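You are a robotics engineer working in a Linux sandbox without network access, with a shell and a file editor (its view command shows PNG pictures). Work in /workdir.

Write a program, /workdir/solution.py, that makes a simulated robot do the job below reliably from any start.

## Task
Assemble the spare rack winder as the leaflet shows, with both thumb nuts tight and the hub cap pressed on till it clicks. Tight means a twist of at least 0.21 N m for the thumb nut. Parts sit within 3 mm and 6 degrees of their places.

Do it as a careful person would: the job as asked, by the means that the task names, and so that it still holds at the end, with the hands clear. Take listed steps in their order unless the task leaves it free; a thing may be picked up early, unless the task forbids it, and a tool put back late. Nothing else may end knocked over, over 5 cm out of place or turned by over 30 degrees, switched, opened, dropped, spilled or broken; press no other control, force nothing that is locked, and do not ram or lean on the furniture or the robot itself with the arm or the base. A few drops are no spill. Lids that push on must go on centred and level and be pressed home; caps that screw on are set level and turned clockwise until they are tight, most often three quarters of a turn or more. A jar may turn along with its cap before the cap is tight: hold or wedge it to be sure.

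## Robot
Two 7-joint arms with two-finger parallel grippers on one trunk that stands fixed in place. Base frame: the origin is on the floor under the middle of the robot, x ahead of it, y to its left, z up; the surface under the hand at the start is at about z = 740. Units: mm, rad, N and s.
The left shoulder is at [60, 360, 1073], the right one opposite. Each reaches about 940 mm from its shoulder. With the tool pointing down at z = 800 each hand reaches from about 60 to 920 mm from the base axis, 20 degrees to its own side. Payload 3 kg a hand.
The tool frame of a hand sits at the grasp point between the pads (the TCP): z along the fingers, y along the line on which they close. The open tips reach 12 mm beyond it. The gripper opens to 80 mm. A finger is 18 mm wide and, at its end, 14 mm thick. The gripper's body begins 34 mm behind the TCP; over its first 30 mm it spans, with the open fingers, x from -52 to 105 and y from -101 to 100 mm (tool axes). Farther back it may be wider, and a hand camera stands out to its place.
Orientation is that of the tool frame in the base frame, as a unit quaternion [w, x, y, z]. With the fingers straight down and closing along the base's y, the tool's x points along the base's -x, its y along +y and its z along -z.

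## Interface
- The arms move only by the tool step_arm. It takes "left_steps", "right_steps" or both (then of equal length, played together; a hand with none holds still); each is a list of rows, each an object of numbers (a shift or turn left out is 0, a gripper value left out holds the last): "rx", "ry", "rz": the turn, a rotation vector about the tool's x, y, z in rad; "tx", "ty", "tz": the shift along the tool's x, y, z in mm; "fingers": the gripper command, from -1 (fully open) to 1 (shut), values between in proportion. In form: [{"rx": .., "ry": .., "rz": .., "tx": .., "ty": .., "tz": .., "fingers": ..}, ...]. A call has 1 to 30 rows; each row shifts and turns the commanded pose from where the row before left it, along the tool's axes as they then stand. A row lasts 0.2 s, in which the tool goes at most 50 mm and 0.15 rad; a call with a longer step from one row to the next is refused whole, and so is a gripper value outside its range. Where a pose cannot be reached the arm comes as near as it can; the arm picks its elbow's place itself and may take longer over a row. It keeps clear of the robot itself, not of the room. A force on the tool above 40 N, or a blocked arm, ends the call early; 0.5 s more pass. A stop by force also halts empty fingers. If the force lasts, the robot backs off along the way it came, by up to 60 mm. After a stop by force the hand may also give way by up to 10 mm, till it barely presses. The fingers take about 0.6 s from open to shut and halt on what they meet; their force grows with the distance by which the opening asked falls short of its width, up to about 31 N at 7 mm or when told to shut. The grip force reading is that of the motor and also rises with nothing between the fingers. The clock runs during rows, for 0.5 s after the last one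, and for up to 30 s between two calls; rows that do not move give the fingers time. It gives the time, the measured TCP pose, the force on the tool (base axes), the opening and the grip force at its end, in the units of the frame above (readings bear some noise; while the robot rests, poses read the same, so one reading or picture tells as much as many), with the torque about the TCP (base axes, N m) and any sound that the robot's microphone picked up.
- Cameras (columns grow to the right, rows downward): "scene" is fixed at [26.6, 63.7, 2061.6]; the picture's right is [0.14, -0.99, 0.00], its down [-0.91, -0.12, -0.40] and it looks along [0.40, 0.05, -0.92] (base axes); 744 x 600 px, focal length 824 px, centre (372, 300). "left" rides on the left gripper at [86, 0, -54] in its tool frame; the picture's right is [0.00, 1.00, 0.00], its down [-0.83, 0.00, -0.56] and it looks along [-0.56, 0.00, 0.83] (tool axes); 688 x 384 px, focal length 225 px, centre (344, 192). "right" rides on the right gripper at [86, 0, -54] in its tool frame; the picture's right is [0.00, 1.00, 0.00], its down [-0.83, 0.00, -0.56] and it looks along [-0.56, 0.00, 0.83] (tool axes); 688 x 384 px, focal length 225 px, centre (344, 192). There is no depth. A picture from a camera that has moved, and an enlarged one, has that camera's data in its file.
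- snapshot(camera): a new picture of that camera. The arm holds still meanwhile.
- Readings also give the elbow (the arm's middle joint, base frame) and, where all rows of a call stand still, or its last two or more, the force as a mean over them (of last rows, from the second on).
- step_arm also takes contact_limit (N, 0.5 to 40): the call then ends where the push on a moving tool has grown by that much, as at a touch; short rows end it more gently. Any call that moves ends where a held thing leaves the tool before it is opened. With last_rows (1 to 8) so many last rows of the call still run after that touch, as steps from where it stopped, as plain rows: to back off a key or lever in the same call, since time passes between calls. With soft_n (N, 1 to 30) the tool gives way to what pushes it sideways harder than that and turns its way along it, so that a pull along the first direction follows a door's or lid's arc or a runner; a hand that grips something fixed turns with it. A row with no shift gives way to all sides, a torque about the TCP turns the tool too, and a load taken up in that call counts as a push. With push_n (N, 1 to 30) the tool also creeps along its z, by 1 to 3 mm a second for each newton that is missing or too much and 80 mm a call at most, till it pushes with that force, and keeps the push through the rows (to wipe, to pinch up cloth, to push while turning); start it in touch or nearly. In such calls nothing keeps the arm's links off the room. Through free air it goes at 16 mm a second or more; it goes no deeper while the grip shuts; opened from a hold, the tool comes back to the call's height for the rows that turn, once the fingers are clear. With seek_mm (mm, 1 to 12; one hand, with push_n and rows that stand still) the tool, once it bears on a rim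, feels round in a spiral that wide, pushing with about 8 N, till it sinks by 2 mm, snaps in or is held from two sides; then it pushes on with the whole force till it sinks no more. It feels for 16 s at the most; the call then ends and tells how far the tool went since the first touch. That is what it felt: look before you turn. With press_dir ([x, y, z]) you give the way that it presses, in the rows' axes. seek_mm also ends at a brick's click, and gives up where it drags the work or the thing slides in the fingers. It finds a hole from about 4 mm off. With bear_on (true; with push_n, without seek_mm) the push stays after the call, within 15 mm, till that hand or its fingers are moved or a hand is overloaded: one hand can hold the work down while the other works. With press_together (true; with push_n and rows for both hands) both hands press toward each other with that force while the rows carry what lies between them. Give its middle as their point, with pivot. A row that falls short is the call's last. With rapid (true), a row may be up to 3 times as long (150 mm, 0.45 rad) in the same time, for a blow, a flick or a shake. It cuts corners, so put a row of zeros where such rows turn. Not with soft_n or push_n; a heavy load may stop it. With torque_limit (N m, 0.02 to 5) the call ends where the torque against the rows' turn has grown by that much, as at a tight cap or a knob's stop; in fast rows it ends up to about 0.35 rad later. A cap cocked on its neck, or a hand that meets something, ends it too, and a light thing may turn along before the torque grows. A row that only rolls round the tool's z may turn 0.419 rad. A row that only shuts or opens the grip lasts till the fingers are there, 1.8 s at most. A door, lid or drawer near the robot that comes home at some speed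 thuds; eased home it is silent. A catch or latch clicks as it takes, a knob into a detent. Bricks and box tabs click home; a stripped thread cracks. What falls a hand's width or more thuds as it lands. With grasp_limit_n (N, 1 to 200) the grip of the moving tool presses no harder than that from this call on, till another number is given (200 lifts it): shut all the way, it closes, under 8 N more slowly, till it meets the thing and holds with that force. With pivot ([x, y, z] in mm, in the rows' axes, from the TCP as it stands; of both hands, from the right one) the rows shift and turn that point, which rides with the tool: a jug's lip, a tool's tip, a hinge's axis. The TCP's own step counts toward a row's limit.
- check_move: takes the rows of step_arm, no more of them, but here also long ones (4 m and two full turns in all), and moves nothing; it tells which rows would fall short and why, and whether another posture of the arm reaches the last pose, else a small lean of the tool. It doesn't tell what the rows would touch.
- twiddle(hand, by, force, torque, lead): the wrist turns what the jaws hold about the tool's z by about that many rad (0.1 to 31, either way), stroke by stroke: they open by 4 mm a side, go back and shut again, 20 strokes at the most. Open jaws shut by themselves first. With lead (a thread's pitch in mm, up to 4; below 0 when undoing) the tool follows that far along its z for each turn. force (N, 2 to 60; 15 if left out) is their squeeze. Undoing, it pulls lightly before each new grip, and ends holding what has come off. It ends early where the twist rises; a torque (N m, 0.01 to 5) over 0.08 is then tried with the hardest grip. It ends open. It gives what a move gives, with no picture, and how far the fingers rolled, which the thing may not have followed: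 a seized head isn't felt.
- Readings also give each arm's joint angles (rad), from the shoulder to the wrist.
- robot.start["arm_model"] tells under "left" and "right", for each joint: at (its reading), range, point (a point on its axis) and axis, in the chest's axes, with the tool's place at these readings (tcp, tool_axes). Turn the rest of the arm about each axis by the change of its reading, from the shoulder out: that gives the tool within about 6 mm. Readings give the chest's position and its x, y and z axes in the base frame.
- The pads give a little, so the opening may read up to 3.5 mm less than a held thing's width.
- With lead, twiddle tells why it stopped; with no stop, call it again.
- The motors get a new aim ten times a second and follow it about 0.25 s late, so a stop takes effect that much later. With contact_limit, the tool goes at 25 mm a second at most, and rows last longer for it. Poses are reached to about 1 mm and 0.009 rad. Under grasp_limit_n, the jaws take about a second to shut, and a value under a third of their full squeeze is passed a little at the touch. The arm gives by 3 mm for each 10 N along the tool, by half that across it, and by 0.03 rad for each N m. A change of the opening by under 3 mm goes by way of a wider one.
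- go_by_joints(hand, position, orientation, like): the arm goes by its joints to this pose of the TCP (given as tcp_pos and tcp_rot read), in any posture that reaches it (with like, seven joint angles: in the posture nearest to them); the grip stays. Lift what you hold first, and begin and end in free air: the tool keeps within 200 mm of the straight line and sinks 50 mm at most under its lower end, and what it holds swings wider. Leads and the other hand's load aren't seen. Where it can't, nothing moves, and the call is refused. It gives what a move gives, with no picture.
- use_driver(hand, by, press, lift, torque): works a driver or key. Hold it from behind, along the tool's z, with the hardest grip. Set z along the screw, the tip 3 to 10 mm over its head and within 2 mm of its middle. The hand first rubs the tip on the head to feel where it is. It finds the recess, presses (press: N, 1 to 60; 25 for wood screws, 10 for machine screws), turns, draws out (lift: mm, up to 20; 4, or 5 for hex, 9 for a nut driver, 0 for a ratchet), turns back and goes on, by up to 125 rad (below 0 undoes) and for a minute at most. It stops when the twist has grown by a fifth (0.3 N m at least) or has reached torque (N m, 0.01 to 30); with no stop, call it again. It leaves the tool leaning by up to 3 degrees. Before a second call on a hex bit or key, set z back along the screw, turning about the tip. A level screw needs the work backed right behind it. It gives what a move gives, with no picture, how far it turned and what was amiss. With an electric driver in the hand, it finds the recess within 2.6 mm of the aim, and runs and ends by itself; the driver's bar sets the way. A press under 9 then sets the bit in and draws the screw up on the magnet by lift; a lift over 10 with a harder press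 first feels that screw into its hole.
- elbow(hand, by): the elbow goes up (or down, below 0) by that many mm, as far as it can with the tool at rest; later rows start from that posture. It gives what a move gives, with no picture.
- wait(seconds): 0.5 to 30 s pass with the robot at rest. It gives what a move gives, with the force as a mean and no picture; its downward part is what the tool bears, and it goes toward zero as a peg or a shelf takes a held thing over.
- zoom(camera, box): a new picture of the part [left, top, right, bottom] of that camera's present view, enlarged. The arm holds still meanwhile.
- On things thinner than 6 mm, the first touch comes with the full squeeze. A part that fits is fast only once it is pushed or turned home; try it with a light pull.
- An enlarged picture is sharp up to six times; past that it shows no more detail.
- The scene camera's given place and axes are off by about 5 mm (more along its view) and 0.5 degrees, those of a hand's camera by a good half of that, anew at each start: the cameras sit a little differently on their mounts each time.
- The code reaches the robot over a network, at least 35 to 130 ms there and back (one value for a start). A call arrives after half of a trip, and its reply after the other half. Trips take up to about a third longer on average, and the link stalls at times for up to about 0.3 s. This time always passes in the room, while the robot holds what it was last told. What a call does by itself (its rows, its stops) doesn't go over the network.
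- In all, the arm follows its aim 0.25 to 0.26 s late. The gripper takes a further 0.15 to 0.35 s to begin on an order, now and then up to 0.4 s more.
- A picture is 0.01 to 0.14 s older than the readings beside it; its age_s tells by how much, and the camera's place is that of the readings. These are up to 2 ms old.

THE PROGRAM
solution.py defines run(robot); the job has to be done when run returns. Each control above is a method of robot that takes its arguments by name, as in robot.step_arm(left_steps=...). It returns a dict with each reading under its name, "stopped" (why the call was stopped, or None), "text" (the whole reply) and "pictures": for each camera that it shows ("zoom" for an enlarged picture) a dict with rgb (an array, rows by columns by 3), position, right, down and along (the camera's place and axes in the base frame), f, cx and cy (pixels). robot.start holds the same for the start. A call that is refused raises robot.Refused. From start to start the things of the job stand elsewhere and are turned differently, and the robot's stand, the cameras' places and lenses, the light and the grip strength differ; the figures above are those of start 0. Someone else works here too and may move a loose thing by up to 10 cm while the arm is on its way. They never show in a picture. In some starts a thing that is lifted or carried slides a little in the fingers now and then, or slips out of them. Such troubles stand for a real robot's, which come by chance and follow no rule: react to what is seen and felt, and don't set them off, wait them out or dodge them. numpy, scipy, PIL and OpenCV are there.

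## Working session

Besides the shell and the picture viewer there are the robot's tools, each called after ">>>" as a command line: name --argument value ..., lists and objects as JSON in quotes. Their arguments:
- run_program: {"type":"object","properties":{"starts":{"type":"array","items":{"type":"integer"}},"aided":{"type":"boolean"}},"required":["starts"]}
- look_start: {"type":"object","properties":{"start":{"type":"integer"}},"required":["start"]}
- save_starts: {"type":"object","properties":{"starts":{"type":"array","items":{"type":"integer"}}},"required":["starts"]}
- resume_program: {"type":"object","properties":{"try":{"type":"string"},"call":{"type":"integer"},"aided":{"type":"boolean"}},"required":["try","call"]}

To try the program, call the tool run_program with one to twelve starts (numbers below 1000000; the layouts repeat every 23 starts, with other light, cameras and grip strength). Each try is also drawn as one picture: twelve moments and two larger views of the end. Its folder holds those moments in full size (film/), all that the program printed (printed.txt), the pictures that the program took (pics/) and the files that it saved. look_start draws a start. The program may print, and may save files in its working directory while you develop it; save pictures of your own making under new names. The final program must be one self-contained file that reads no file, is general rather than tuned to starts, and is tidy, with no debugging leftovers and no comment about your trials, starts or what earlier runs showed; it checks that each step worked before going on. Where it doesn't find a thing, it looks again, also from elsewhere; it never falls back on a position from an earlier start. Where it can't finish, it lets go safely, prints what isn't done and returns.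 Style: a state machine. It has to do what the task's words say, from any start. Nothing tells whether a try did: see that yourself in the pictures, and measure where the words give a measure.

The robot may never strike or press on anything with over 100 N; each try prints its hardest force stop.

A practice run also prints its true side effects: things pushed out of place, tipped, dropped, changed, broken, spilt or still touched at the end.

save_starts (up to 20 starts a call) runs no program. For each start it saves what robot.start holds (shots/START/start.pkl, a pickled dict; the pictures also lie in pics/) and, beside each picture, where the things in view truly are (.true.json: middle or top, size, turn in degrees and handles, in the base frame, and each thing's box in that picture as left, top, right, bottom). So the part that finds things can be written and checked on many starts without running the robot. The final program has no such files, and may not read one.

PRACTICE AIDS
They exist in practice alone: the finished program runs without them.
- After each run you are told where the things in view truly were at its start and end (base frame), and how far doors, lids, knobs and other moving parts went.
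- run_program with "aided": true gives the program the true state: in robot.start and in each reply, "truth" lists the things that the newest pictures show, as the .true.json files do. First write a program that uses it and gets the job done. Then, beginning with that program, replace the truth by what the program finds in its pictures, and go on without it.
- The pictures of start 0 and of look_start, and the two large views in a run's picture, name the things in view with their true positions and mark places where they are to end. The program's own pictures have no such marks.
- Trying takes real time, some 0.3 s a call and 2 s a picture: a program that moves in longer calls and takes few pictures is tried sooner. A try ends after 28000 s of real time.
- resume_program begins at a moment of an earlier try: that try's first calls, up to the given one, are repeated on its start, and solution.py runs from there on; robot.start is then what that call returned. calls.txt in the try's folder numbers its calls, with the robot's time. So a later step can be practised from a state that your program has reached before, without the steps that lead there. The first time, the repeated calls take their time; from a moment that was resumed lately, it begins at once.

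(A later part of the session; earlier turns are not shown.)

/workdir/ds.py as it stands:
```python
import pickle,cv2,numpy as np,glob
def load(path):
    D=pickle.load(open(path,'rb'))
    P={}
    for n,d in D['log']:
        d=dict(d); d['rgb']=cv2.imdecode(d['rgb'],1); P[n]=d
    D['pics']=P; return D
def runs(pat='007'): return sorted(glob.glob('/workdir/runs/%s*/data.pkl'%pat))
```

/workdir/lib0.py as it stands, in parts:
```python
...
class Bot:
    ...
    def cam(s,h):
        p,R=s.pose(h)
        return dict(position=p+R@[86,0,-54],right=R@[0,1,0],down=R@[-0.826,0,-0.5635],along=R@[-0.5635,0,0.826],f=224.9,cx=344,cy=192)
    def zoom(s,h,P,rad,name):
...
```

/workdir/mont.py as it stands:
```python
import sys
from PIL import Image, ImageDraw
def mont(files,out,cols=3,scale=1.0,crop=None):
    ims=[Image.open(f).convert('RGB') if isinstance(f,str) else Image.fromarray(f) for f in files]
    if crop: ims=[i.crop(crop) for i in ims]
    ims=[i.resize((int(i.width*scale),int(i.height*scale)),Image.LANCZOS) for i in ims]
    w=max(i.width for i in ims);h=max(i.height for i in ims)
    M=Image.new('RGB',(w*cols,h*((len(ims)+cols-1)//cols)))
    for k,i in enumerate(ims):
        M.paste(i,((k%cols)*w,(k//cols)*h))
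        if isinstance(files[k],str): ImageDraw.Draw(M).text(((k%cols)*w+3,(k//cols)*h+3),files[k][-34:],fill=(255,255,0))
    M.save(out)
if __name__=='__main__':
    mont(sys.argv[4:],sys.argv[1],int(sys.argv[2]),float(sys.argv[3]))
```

View /workdir/v/a.png

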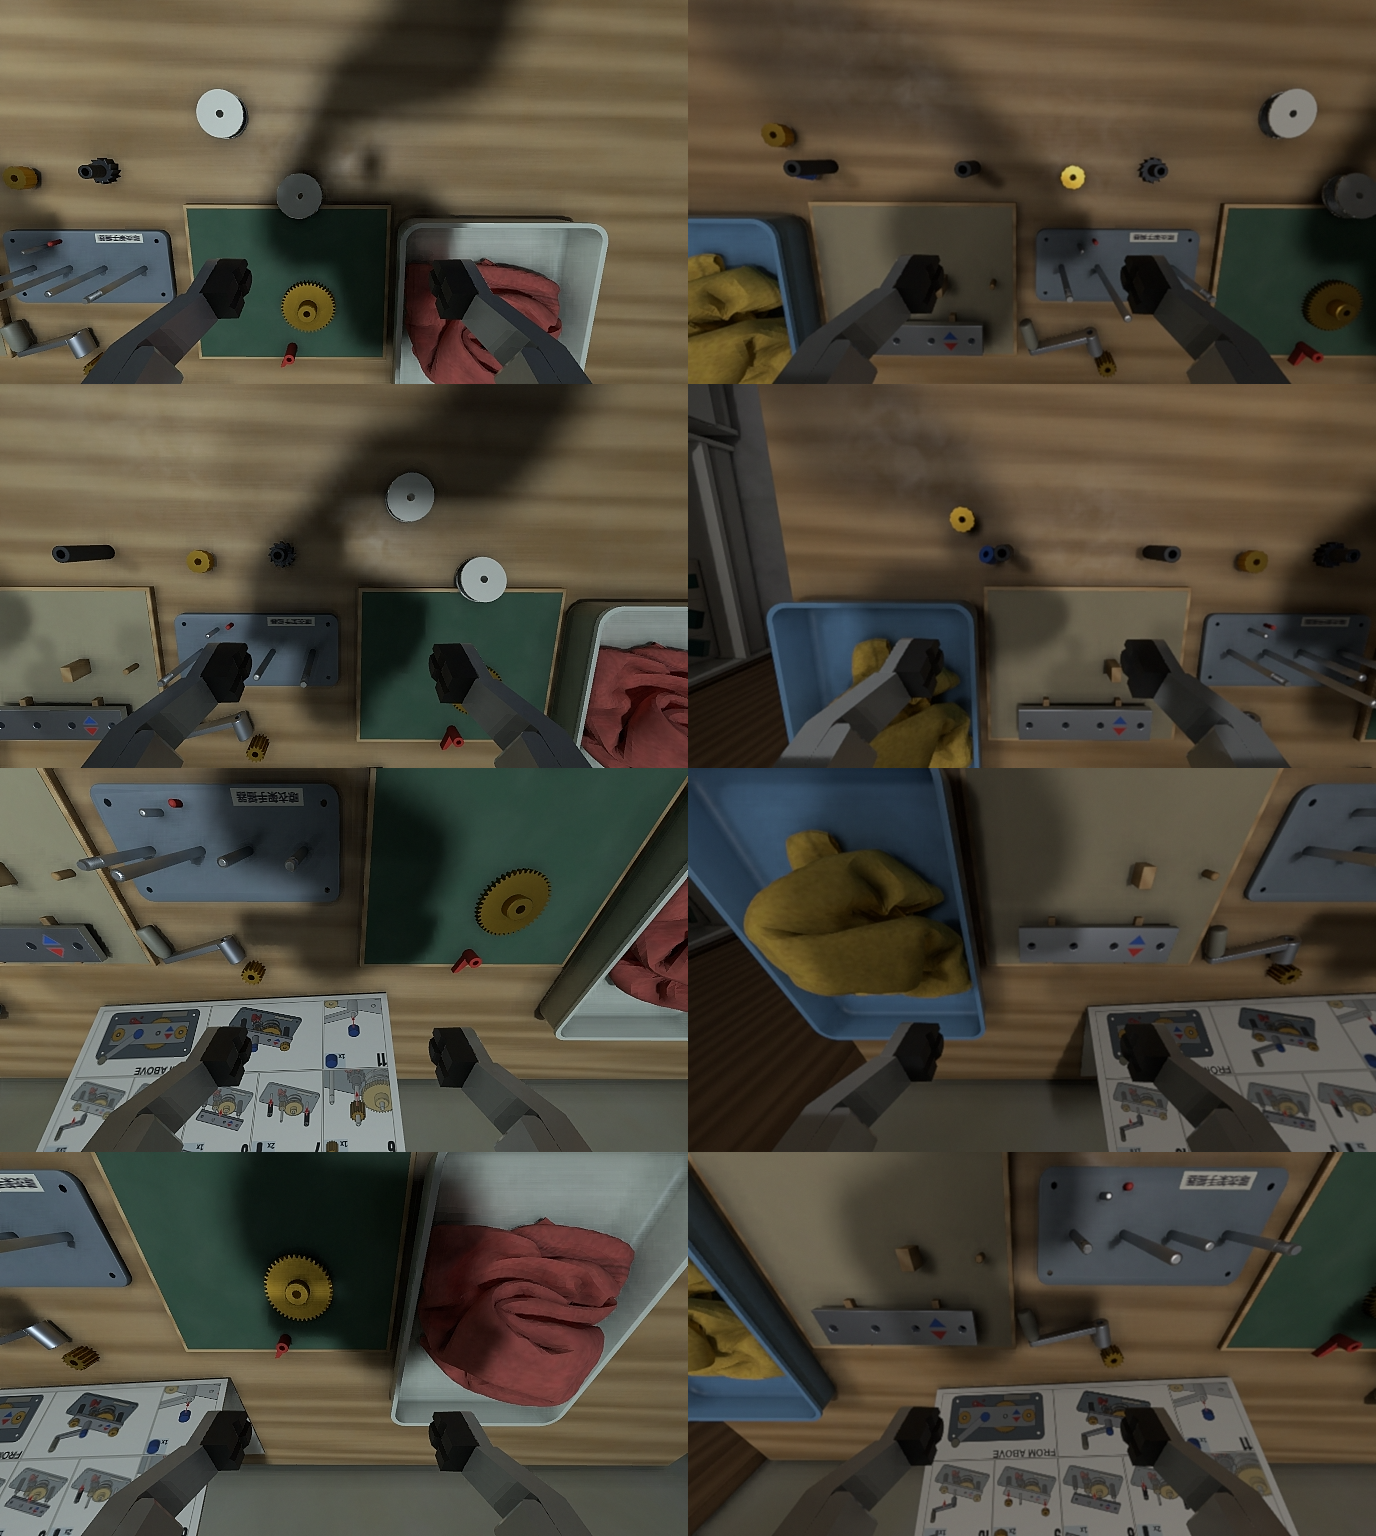

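View /workdir/v/b.png

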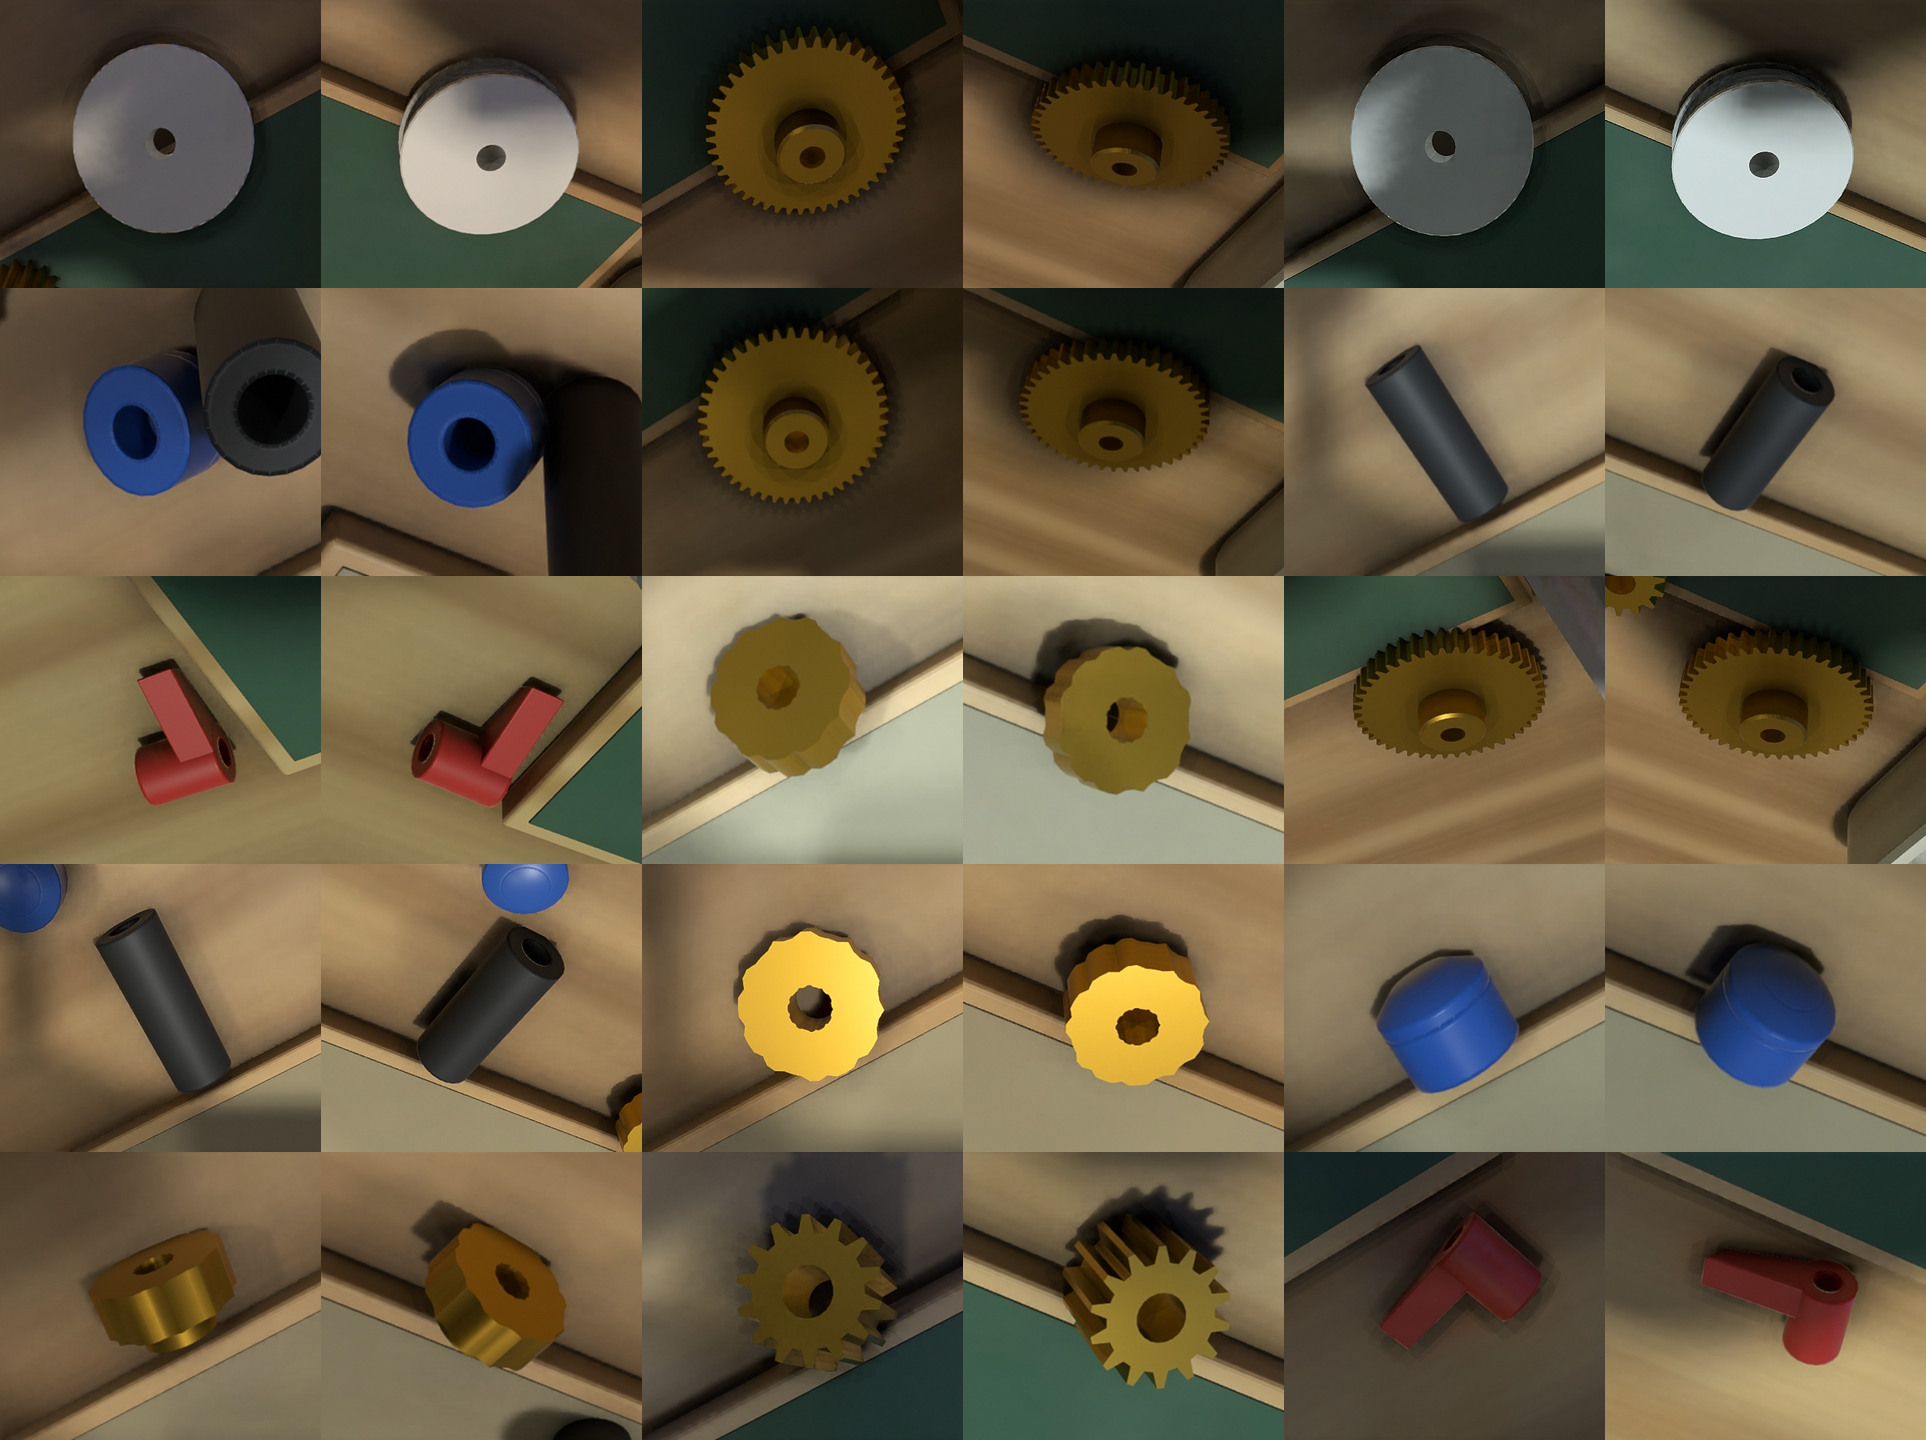

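```bash
mkdir -p /workdir/src; cd /workdir; cat > src/a_geom.py <<'E'
import itertools

import cv2
import numpy as np
from scipy import ndimage
from scipy.spatial import ConvexHull
from scipy.spatial.transform import Rotation

# --------------------------------------------------------------------------
# Poses (4 x 4 matrices, mm; angles in degrees unless a rotation vector)
# --------------------------------------------------------------------------

EX, EY, EZ = np.eye(3)


def unit(v):
    return v / np.maximum(np.linalg.norm(v, axis=-1, keepdims=True), 1e-9)


def pose(position=(0, 0, 0), rotation=None):
    out = np.eye(4)
    out[:3, 3] = position
    if rotation is not None:
        out[:3, :3] = rotation
    return out


def from_rotvec(v):
    return cv2.Rodrigues(np.array(v, float))[0]


def to_rotvec(rotation):
    return Rotation.from_matrix(rotation[:3, :3]).as_rotvec()


def turn(axis, degrees):
    return pose(rotation=from_rotvec(axis * np.radians(degrees)))


def shift(x=0.0, y=0.0, z=0.0):
    return pose((x, y, z))


def inverse(p):
    return pose(-p[:3, :3].T @ p[:3, 3], p[:3, :3].T)


def apply(p, points):
    return np.asarray(points, float) @ p[:3, :3].T + p[:3, 3]


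def angle_between(a, b):
    return float(np.degrees(np.arccos(np.clip(unit(a) @ unit(b), -1, 1))))


def heading(v):
    return float(np.degrees(np.arctan2(v[1], v[0])))


def wrap(degrees, period=360.0):
    return (degrees + period / 2) % period - period / 2


def swing(a, b):
    """The smallest rotation that takes direction a to direction b."""
    axis = np.cross(a, b)
    if np.linalg.norm(axis) < 1e-9:
        axis = np.cross(a, EX if abs(a[0]) < 0.9 else EY)
    return turn(unit(axis), angle_between(a, b))


def about(point, rotation):
    """A rotation about a point."""
    return pose(point) @ rotation @ pose(-np.asarray(point, float))


def hand_down(position, yaw=0.0, pitch=0.0):
    """Fingers down; at yaw 0 the camera is on the robot's side; pitch raises the camera."""
    return pose(position) @ turn(EZ, yaw) @ turn(EY, 180 + pitch)


# --------------------------------------------------------------------------
# Shapes
# --------------------------------------------------------------------------

def polar(radii, degrees, centre=(0, 0)):
    a = np.radians(degrees)
    return np.stack([radii * np.cos(a), radii * np.sin(a)], 1) + centre


def circle(radius, centre=(0, 0), count=36):
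    return polar(radius, np.arange(count) * 360 / count, centre)


def toothed(count, profile):
    """An outline that repeats the profile's (share of the pitch, radius) corners."""
    share, radius = np.array(profile, float).T
    return polar(np.tile(radius, count), ((np.arange(count)[:, None] + share) * 360 / count).ravel())


def oblong(x0, x1, y0, y1, radius=0.0):
    corners = [(x1 - radius, y1 - radius), (x0 + radius, y1 - radius),
               (x0 + radius, y0 + radius), (x1 - radius, y0 + radius)]
    if not radius:
        return np.array(corners, float)
    return np.vstack([polar(radius, 90 * k + np.linspace(0, 90, 7), c) for k, c in enumerate(corners)])


def at_height(outline, z):
    return np.column_stack([outline, np.full(len(outline), float(z))])


class Solid:
    """A body lofted through (outline, height) rings; `core` is a convex outline inside it."""

    def __init__(self, *rings, core=None):
        self.rings = np.array([at_height(outline, z) for outline, z in rings])
        self.corners = self.rings.reshape(-1, 3)
        inner = self.corners if core is None else np.vstack([at_height(core, rings[k][1]) for k in (0, -1)])
        self.planes = np.unique(ConvexHull(inner).equations.round(4), axis=0)

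    def edges(self):
        """Each edge as start, end and the normals of the two faces that meet in it."""
        lo, ahead = self.rings, np.roll(self.rings, -1, 1)
        sides = unit(np.cross(ahead[:-1] - lo[:-1], lo[1:] - lo[:-1]))
        lid = np.broadcast_to(EZ, sides[:1].shape)
        faces = np.concatenate([-lid, sides, lid])
        around = (lo, ahead, faces[:-1], faces[1:])
        upward = (lo[:-1], lo[1:], np.roll(sides, 1, 1), sides)
        return [np.vstack([a.reshape(-1, 3), b.reshape(-1, 3)]) for a, b in zip(around, upward)]


def prism(outline, z0, z1, core=None):
    return Solid((outline, z0), (outline, z1), core=core)


def lathe(*profile, centre=(0, 0)):
    return Solid(*[(circle(radius, centre), z) for radius, z in profile])


def rod(radius, z0, z1, centre=(0, 0)):
    return lathe((radius, z0), (radius, z1), centre=centre)


class Shape:
    """Solids, and outlines drawn on their level faces as (outline, height, +1 on top or -1 below)."""

    def __init__(self, solids, marks=(), spacing=1.2):
        self.solids = solids
        self.corners = np.vstack([s.corners for s in solids])
        self.centre = (self.corners.min(0) + self.corners.max(0)) / 2
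        self.radius = np.linalg.norm(self.corners - self.centre, axis=1).max()
        edges = [s.edges() for s in solids]
        for outline, z, side in marks:
            ring = at_height(outline, z)
            normal = np.broadcast_to(side * EZ, ring.shape)
            edges.append([ring, np.roll(ring, -1, 0), normal, normal])
        start, end, n1, n2 = (np.vstack(column) for column in zip(*edges))
        length = np.linalg.norm(end - start, axis=1)
        count = np.maximum(1, np.round(length / spacing)).astype(int)
        edge = np.repeat(np.arange(len(start)), count)
        along = np.concatenate([(np.arange(n) + 0.5) / n for n in count])
        bend = (n1 * n2).sum(1)
        points = start[edge] + along[:, None] * (end - start)[edge]
        keep = np.ones(len(points), bool)
        for s in solids:
            keep &= (points @ s.planes[:, :3].T + s.planes[:, 3]).max(1) > -0.1
        edge, self.points = edge[keep], points[keep]
        self.tangents = unit(end - start)[edge]
        self.n1, self.n2 = n1[edge], n2[edge]
        self.sharp = ((bend < 0.8) | (np.abs(n1[:, 2]) + np.abs(n2[:, 2]) == 2))[edge]
        self.weights = (length / count / spacing)[edge]

    def hides(self, points, eye):
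        """Which of the points (own axes) lie behind this shape as seen from the eye."""
        hidden = np.zeros(len(points), bool)
        for s in self.solids:
            outside = points @ s.planes[:, :3].T + (s.planes[:, 3] + 0.15)
            rate = (eye - points) @ s.planes[:, :3].T
            t = -outside / np.where(np.abs(rate) < 1e-9, 1e-9, rate)
            enter = np.where(rate < 0, t, 0).max(1)
            leave = np.where(rate >= 0, t, 1).min(1)
            hidden |= np.maximum(enter, 0) < leave
        return hidden

    def visible(self, eye):
        """Indices of the edge points that show from the eye (own axes), and which are outlines."""
        sight = unit(eye - self.points)
        f1, f2 = (self.n1 * sight).sum(1), (self.n2 * sight).sum(1)
        outline = (f1 > 0) != (f2 > 0)
        index = np.flatnonzero(outline | (self.sharp & (f1 > 0)))
        index = index[~self.hides(self.points[index], eye)]
        return index, outline[index]
E
cat > src/c_view.py <<'E'
# --------------------------------------------------------------------------
# Pictures and the fitting of shapes to their edges
# --------------------------------------------------------------------------

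def sample(image, uv):
    """Interpolated values of an image at pixel coordinates of any array shape."""
    flat = (uv.reshape(-1, 2) - 0.5).astype(np.float32)
    rows = -(-len(flat) // 1024)
    grid = np.resize(flat, (rows * 1024, 2)).reshape(rows, 1024, 2)
    out = cv2.remap(image, grid, None, cv2.INTER_LINEAR, borderMode=cv2.BORDER_REPLICATE)
    return out.reshape(rows * 1024, -1)[:len(flat)].reshape(uv.shape[:-1] + image.shape[2:])


class Camera:
    """What has been learnt about a hand's camera: how it sits on its mount, and its colour cast."""

    def __init__(self):
        self.error = np.eye(4)
        self.wood = np.zeros(2)


class View:
    """One picture. `blockers` are (shape, pose) pairs that may hide what is looked for."""

    def __init__(self, picture, camera, blockers=()):
        self.rgb, self.camera, self.blockers = np.asarray(picture["rgb"]), camera, list(blockers)
        axes = np.array([picture[k] for k in ("right", "down", "along")], float).T
        self.given = pose(picture["position"], Rotation.from_matrix(axes).as_matrix())
        self.f, self.middle = picture["f"], np.array([picture["cx"], picture["cy"]], float)
        self.size = np.array(self.rgb.shape[1::-1])
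        self.cache = {}

    @property
    def pose(self):
        return self.given @ self.camera.error

    @property
    def eye(self):
        return self.pose[:3, 3]

    def project(self, points):
        local = apply(inverse(self.pose), points)
        return self.middle + self.f * local[..., :2] / np.maximum(local[..., 2:], 1e-3)

    def ray(self, uv):
        return unit(self.pose[:3, :3] @ np.append((np.asarray(uv) - self.middle) / self.f, 1))

    def scale(self, point):
        """Pixels to the millimetre at a point."""
        return self.f / max(apply(inverse(self.pose), point)[2], 1.0)

    def shows(self, points, margin=2):
        uv = self.project(points)
        seen = ((uv > margin) & (uv < self.size - margin)).all(-1)
        for shape, where in self.blockers:
            back = inverse(where)
            seen[seen] = ~shape.hides(apply(back, points[seen]), apply(back, self.eye))
        return seen

    def colours(self, blur=0.7):
        """Log brightness and two log colour ratios, which shadows leave nearly alone."""
        key = ("colours", blur)
        if key not in self.cache:
            r, g, b = cv2.split(np.log(cv2.GaussianBlur(self.rgb.astype(np.float32), (0, 0), blur) + 10))
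            self.cache[key] = cv2.merge([(r + g + b) / 3, r - g, g - b])
        return self.cache[key]

    def grain(self, blur):
        """The local edge direction as (cos, sin) of its doubled angle, short where edges are faint."""
        key = ("grain", blur)
        if key not in self.cache:
            image = self.colours(0.7 if blur < 2 else 1.2) * np.float32([1, 2, 2])
            gx, gy = (cv2.Sobel(image, cv2.CV_32F, *d, scale=1 / 8) for d in ((1, 0), (0, 1)))
            xx, xy, yy = ((a * b).sum(2) for a, b in ((gx, gx), (gx, gy), (gy, gy)))
            level = xx + yy + 4 * np.median(xx + yy) + 2e-4
            field = cv2.merge([(xx - yy) / level, 2 * xy / level]).astype(np.float32)
            self.cache[key] = cv2.GaussianBlur(field, (0, 0), blur)
        return self.cache[key]


def trace(shape, where, view):
    """The shape's visible edge points in a view: places, pixels, unit normals and weights."""
    index, _ = shape.visible(apply(inverse(where), view.eye))
    points = apply(where, shape.points[index])
    seen = view.shows(points)
    index, points = index[seen], points[seen]
    uv = view.project(points)
    step = view.project(points + 0.1 * shape.tangents[index] @ where[:3, :3].T) - uv
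    length = np.linalg.norm(step, axis=1) / (0.1 * view.scale(apply(where, shape.centre)))
    return points, uv, unit(step[:, ::-1] * (1, -1)), shape.weights[index] * np.minimum(length, 1)


def find_edges(view, uv, normals, reach):
    """For each pixel, how far along its normal the likeliest edge lies, and how clear it is (0..1)."""
    stride = max(0.7, reach / 10)
    offsets = np.arange(-int(reach / stride) - 2, int(reach / stride) + 3) * stride
    image = view.colours(0.7 if stride < 1.2 else 1.2)
    line = uv[:, None] + offsets[:, None] * normals[:, None]
    side = 1.5 * normals[:, None, ::-1] * (1, -1)
    profile = sum(sample(image, line + k * side) for k in (-1, 0, 1)) * (np.float32([1, 2, 2]) / 3)
    slope = np.linalg.norm(profile[:, 2:] - profile[:, :-2], axis=2)
    left, mid, right = slope[:, :-2], slope[:, 1:-1], slope[:, 2:]
    clear = mid / (mid + 0.12)
    merit = np.where((mid >= left) & (mid >= right), clear, 0) * np.exp(-(offsets[2:-2] / reach) ** 2)
    pick = np.arange(len(uv)), merit.argmax(1)
    fine = 0.5 * (right[pick] - left[pick]) / np.maximum(2 * mid[pick] - left[pick] - right[pick], 1e-6)
    return offsets[2:-2][pick[1]] + stride * np.clip(fine, -1, 1), np.where(merit[pick] > 0, clear[pick], 0)


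def edge_equations(shape, where, view, reach):
    """Linear equations (mm) for the edges' misfit: points, their push directions, misfits, weights."""
    points, uv, normals, weights = trace(shape, where, view)
    if len(points) < 5:
        return np.zeros((0, 3)), np.zeros((0, 3)), np.zeros(0), np.zeros(0)
    scale = view.scale(apply(where, shape.centre))
    window = max(reach * scale, 2.0)
    offset, clear = find_edges(view, uv, normals, window)
    local = apply(inverse(view.pose), points)
    push = np.column_stack([normals, -(normals * local[:, :2]).sum(1) / local[:, 2]]) @ view.pose[:3, :3].T
    size = np.linalg.norm(push, axis=1)
    weights = weights * clear ** 2 / (1 + (offset / (0.35 * window)) ** 2)
    return points, push / size[:, None], offset * local[:, 2] / view.f / size, weights


def moved(where, step, pivot):
    """The pose after a small step (shift, rotation vector) about a pivot."""
    return pose(step[:3]) @ about(pivot, pose(rotation=from_rotvec(step[3:]))) @ where


def fit(shape, where, views, reaches=(3, 3, 2, 1.2, 0.7, 0.4, 0.4), freedom=None, pivot=None):
    """Draws a pose onto the edges in the views; `freedom` (6 x n) spans the steps allowed."""
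    freedom = np.eye(6) if freedom is None else freedom
    own_pivot = shape.centre if pivot is None else apply(inverse(where), pivot)
    damping = np.diag([1, 1, 1] + [shape.radius ** 2] * 3) * 0.3
    for reach in reaches:
        pivot = apply(where, own_pivot)
        points, push, misfit, weights = (np.concatenate(c) for c in zip(
            *[edge_equations(shape, where, view, reach) for view in views]))
        rows = np.hstack([push, np.cross(points - pivot, push)]) @ freedom
        normal = rows.T @ (rows * weights[:, None]) + freedom.T @ damping @ freedom
        where = moved(where, freedom @ np.linalg.solve(normal, rows.T @ (weights * misfit)), pivot)
    return where


def agreement(shape, where, views, blur=0.8):
    """How well the shape's edges lie on edges of the same direction: about 0 by chance, 1 at best."""
    total = weight = 0.0
    for view in views:
        _, uv, n, weights = trace(shape, where, view)
        if len(uv):
            doubled = np.column_stack([n[:, 0] ** 2 - n[:, 1] ** 2, 2 * n[:, 0] * n[:, 1]])
            total += weights @ (sample(view.grain(blur), uv) * doubled).sum(1)
            weight += weights.sum()
    return total / (weight + 5)
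E
cat > dev.py <<'E'
import glob,pickle,sys,time
for f in sorted(glob.glob('/workdir/src/[a-y]_*.py')): exec(compile(open(f).read(),f,'exec'))
from mont import mont
from PIL import Image
import ds
np.set_printoptions(precision=2,suppress=True,linewidth=200)
def draw(view,items,up=1,color=(0,255,0)):
    im=cv2.resize(np.clip(255*(view.rgb/255.)**0.75,0,255).astype(np.uint8),None,fx=up,fy=up,interpolation=cv2.INTER_CUBIC)
    for shape,where in items:
        _,uv,n,w=trace(shape,where,view)
        for p in uv*up-0.5: cv2.circle(im,(int(round(p[0]*16)),int(round(p[1]*16))),12,color,-1,cv2.LINE_AA,4)
    return im
def pk(name,cams,run='006_start0'):
    d=pickle.load(open(f'/workdir/runs/{run}/my_{name}.pkl','rb'))
    return d
def geofit(build,params,free,poses,views,reaches,cams=(),posefree=None,verbose=True):
    """views: list of (pose index, View). Joint fit of shape params, poses and camera errors."""
    params=dict(params); poses=list(poses)
    for reach in reaches:
        sh=build(**params); d=[]
        for k in free:
            s2=build(**{**params,k:params[k]+0.003})
            d.append((s2.points-sh.points)/0.003 if s2.points.shape==sh.points.shape else np.zeros_like(sh.points))
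        n=len(free)+6*len(poses)+6*len(cams); H=np.eye(n)*0.05; g=np.zeros(n); res=[]
        for i,v in views:
            W=poses[i]; pts,push,mis,w=edge_equations(sh,W,v,reach)
            idx,_=sh.visible(apply(inverse(W),v.eye)); idx=idx[v.shows(apply(W,sh.points[idx]))]
            J=np.zeros((len(pts),n))
            for k in range(len(free)): J[:,k]=((d[k][idx]@W[:3,:3].T)*push).sum(1)
            o=len(free)+6*i; J[:,o:o+6]=np.hstack([push,np.cross(pts-W[:3,3],push)/30])*(1 if posefree is None else np.array(posefree))
            if v.camera in cams:
                o=len(free)+6*len(poses)+6*cams.index(v.camera); R=v.pose[:3,:3]
                J[:,o:o+6]=-np.hstack([push@R,np.cross(pts-v.eye,push)@R/200])
            H+=J.T@(J*w[:,None]); g+=J.T@(w*mis); res.append(np.sqrt((w*mis**2).sum()/w.sum()))
        x=np.linalg.solve(H,g)
        for k,name in enumerate(free): params[name]+=x[k]
        for i in range(len(poses)):
            o=len(free)+6*i; poses[i]=moved(poses[i],x[o:o+6]/[1,1,1,30,30,30],poses[i][:3,3])
        for i,c in enumerate(cams):
            o=len(free)+6*len(poses)+6*i; c.error=c.error@pose(x[o:o+3],from_rotvec(x[o+3:o+6]/200))
    if verbose:
        print({k:round(float(v),2) for k,v in params.items()},'rms',np.array(res))
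        for W in poses: print(' pose',W[:3,3],np.degrees(to_rotvec(W)))
        for c in cams: print(' cam',c.error[:3,3],np.degrees(to_rotvec(c.error)))
    return params,poses
E
cat > g1.py <<'E'
exec(open('dev.py').read())
cams=[Camera(),Camera()]
V=[(0,View(pk(f'plate_{h}{i}',0),cams[k])) for k,h in enumerate(('left','right')) for i in range(6)]
def build(L,Wd,t,rc,hx,hy,hr,s0,s1,sh,dx,dh,cx,ch,px,py,ph,pr,rx,ry,rh,rr,r,cf,lx0,lx1,ly0,ly1):
    post=lambda x,y,r,h,c:lathe((r,t),(r,h-c),(r-c,h),centre=(x,y))
    return Shape([prism(oblong(-L,L,-Wd,Wd,rc),0,t),post(s0,0,r,sh,cf),post(s1,0,r,sh,cf),post(dx,0,r,dh,cf),post(cx,0,r,ch,cf),post(px,py,pr,ph,cf),post(rx,ry,rr,rh,.8)],
      [(circle(hr,(a*hx,b*hy),18),t,1) for a in(-1,1) for b in(-1,1)]+[(oblong(lx0,lx1,ly0,ly1),t,1)],spacing=2.01)
P=dict(L=105,Wd=50,t=8,rc=12,hx=92,hy=37,hr=3,s0=-72,s1=72,sh=74,dx=-20,dh=66,cx=25,ch=104,px=50,py=-30,ph=28,pr=3,rx=31,ry=-35,rh=18,rr=3,r=4,cf=1.2,lx0=-76,lx1=-16,ly0=-46,ly1=-33)
W=pose((618,70,740))@turn(EZ,-90)
mont([draw(v,[(build(**P),W)]) for _,v in V[:6]],'v/a.png',2)
E
python3 g1.py
```

```text
(no output)
```

View /workdir/v/a.png

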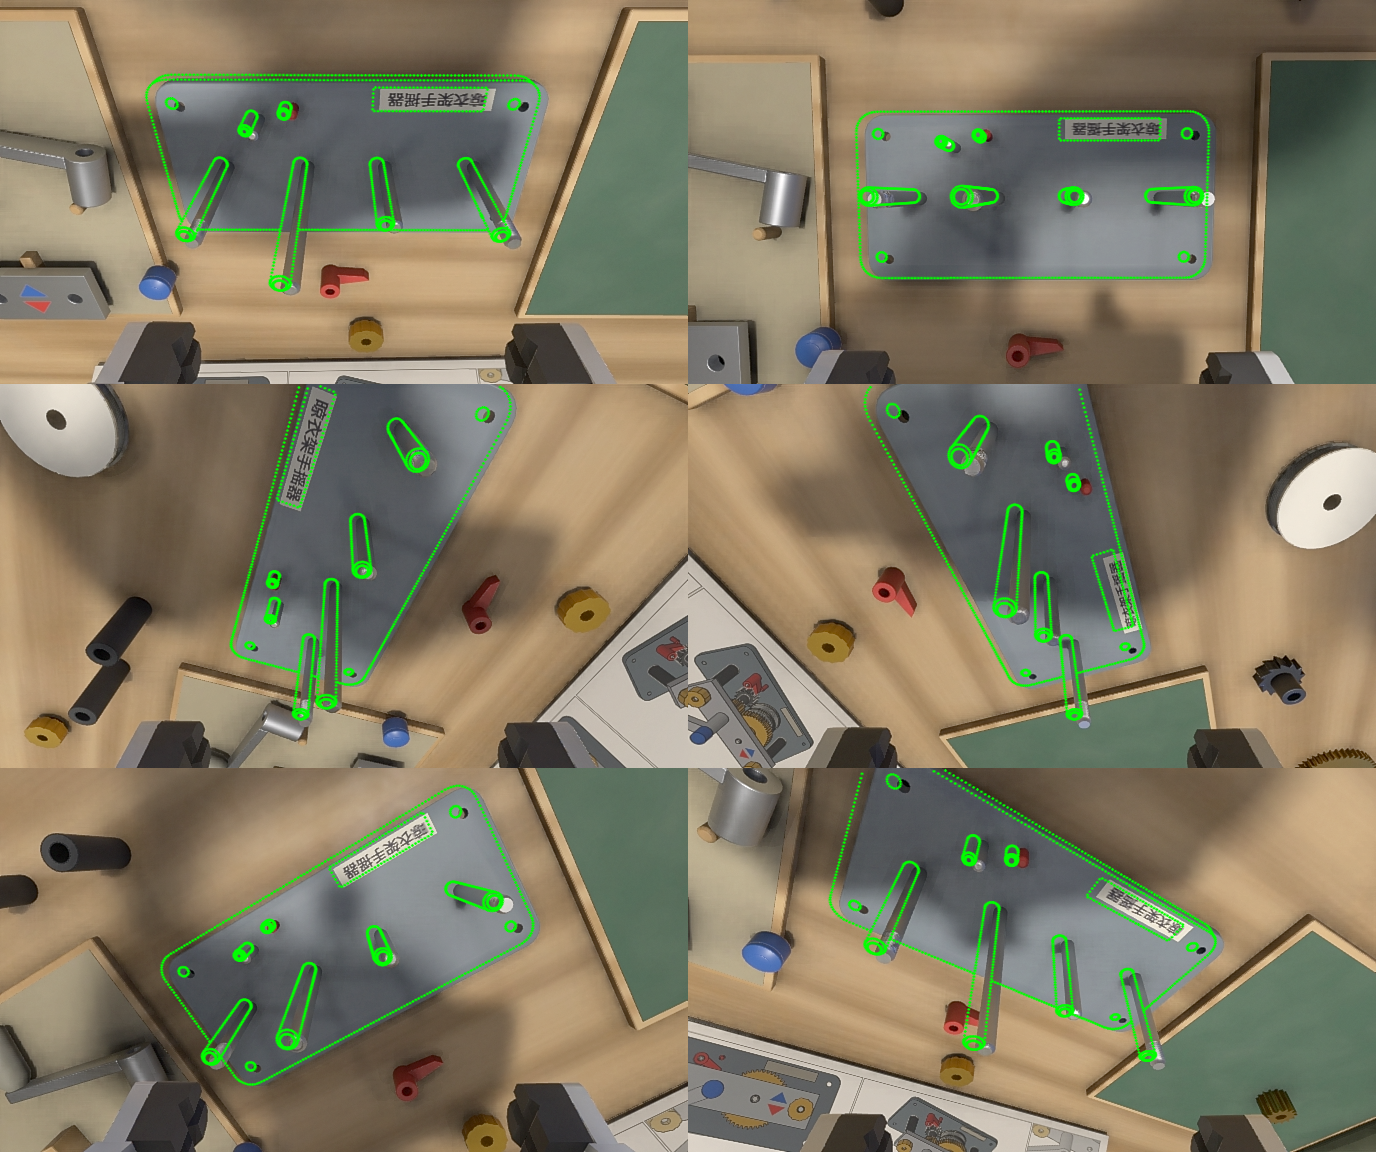

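```bash
cd /workdir; sed -i '$d' g1.py; cat >> g1.py <<'E'
P,(W,)=geofit(build,P,[],[W],V,[6,6,6,5,4,3,3,2],cams)
P,(W,)=geofit(build,P,[k for k in P if k not in('rr',)],[W],V,[4,3,3,3,3,2,2,2,1.5,1.5,1,1,1,.7,.7,.7,.7,.7],cams)
pickle.dump([c.error for c in cams],open('cams0.pkl','wb'))
mont([draw(v,[(build(**P),W)],2)[:,200:1180] for _,v in V[0:1]+V[3:4]+V[7:9]],'v/a.png',2)
E
time python3 g1.py
```

```text
{'L': 105.0, 'Wd': 50.0, 't': 8.0, 'rc': 12.0, 'hx': 92.0, 'hy': 37.0, 'hr': 3.0, 's0': -72.0, 's1': 72.0, 'sh': 74.0, 'dx': -20.0, 'dh': 66.0, 'cx': 25.0, 'ch': 104.0, 'px': 50.0, 'py': -30.0, 'ph': 28.0, 'pr': 3.0, 'rx': 31.0, 'ry': -35.0, 'rh': 18.0, 'rr': 3.0, 'r': 4.0, 'cf': 1.2, 'lx0': -76.0, 'lx1': -16.0, 'ly0': -46.0, 'ly1': -33.0} rms [0.48 0.43 0.6  0.59 0.43 0.49 0.41 0.49 0.68 0.56 0.49 0.48]
 pose [617.53  70.52 739.92] [ -0.06   0.11 -90.03]
 cam [-2.41 -0.43  0.11] [ 0.32 -0.36  0.11]
 cam [-0.36 -3.95  3.15] [-0.08 -0.43  0.19]
{'L': 104.65, 'Wd': 49.89, 't': 6.23, 'rc': 12.28, 'hx': 91.99, 'hy': 36.96, 'hr': 2.5, 's0': -72.03, 's1': 71.77, 'sh': 74.68, 'dx': -20.1, 'dh': 63.45, 'cx': 24.82, 'ch': 102.1, 'px': 49.88, 'py': -29.89, 'ph': 27.16, 'pr': 2.6, 'rx': 31.13, 'ry': -35.91, 'rh': 14.8, 'rr': 3.0, 'r': 3.84, 'cf': 0.95, 'lx0': -75.27, 'lx1': -15.02, 'ly0': -46.95, 'ly1': -34.66} rms [0.16 0.19 0.32 0.31 0.17 0.18 0.12 0.24 0.55 0.43 0.28 0.31]
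 pose [617.16  70.71 741.52] [  0.1   -0.05 -90.02]
 cam [-2.38 -2.57  0.6 ] [-0.05 -0.33  0.01]
 cam [-0.89 -5.46  3.31] [-0.29 -0.25  0.01]
real	1m9.434s
user	1m48.388s
sys	0m14.848s
```

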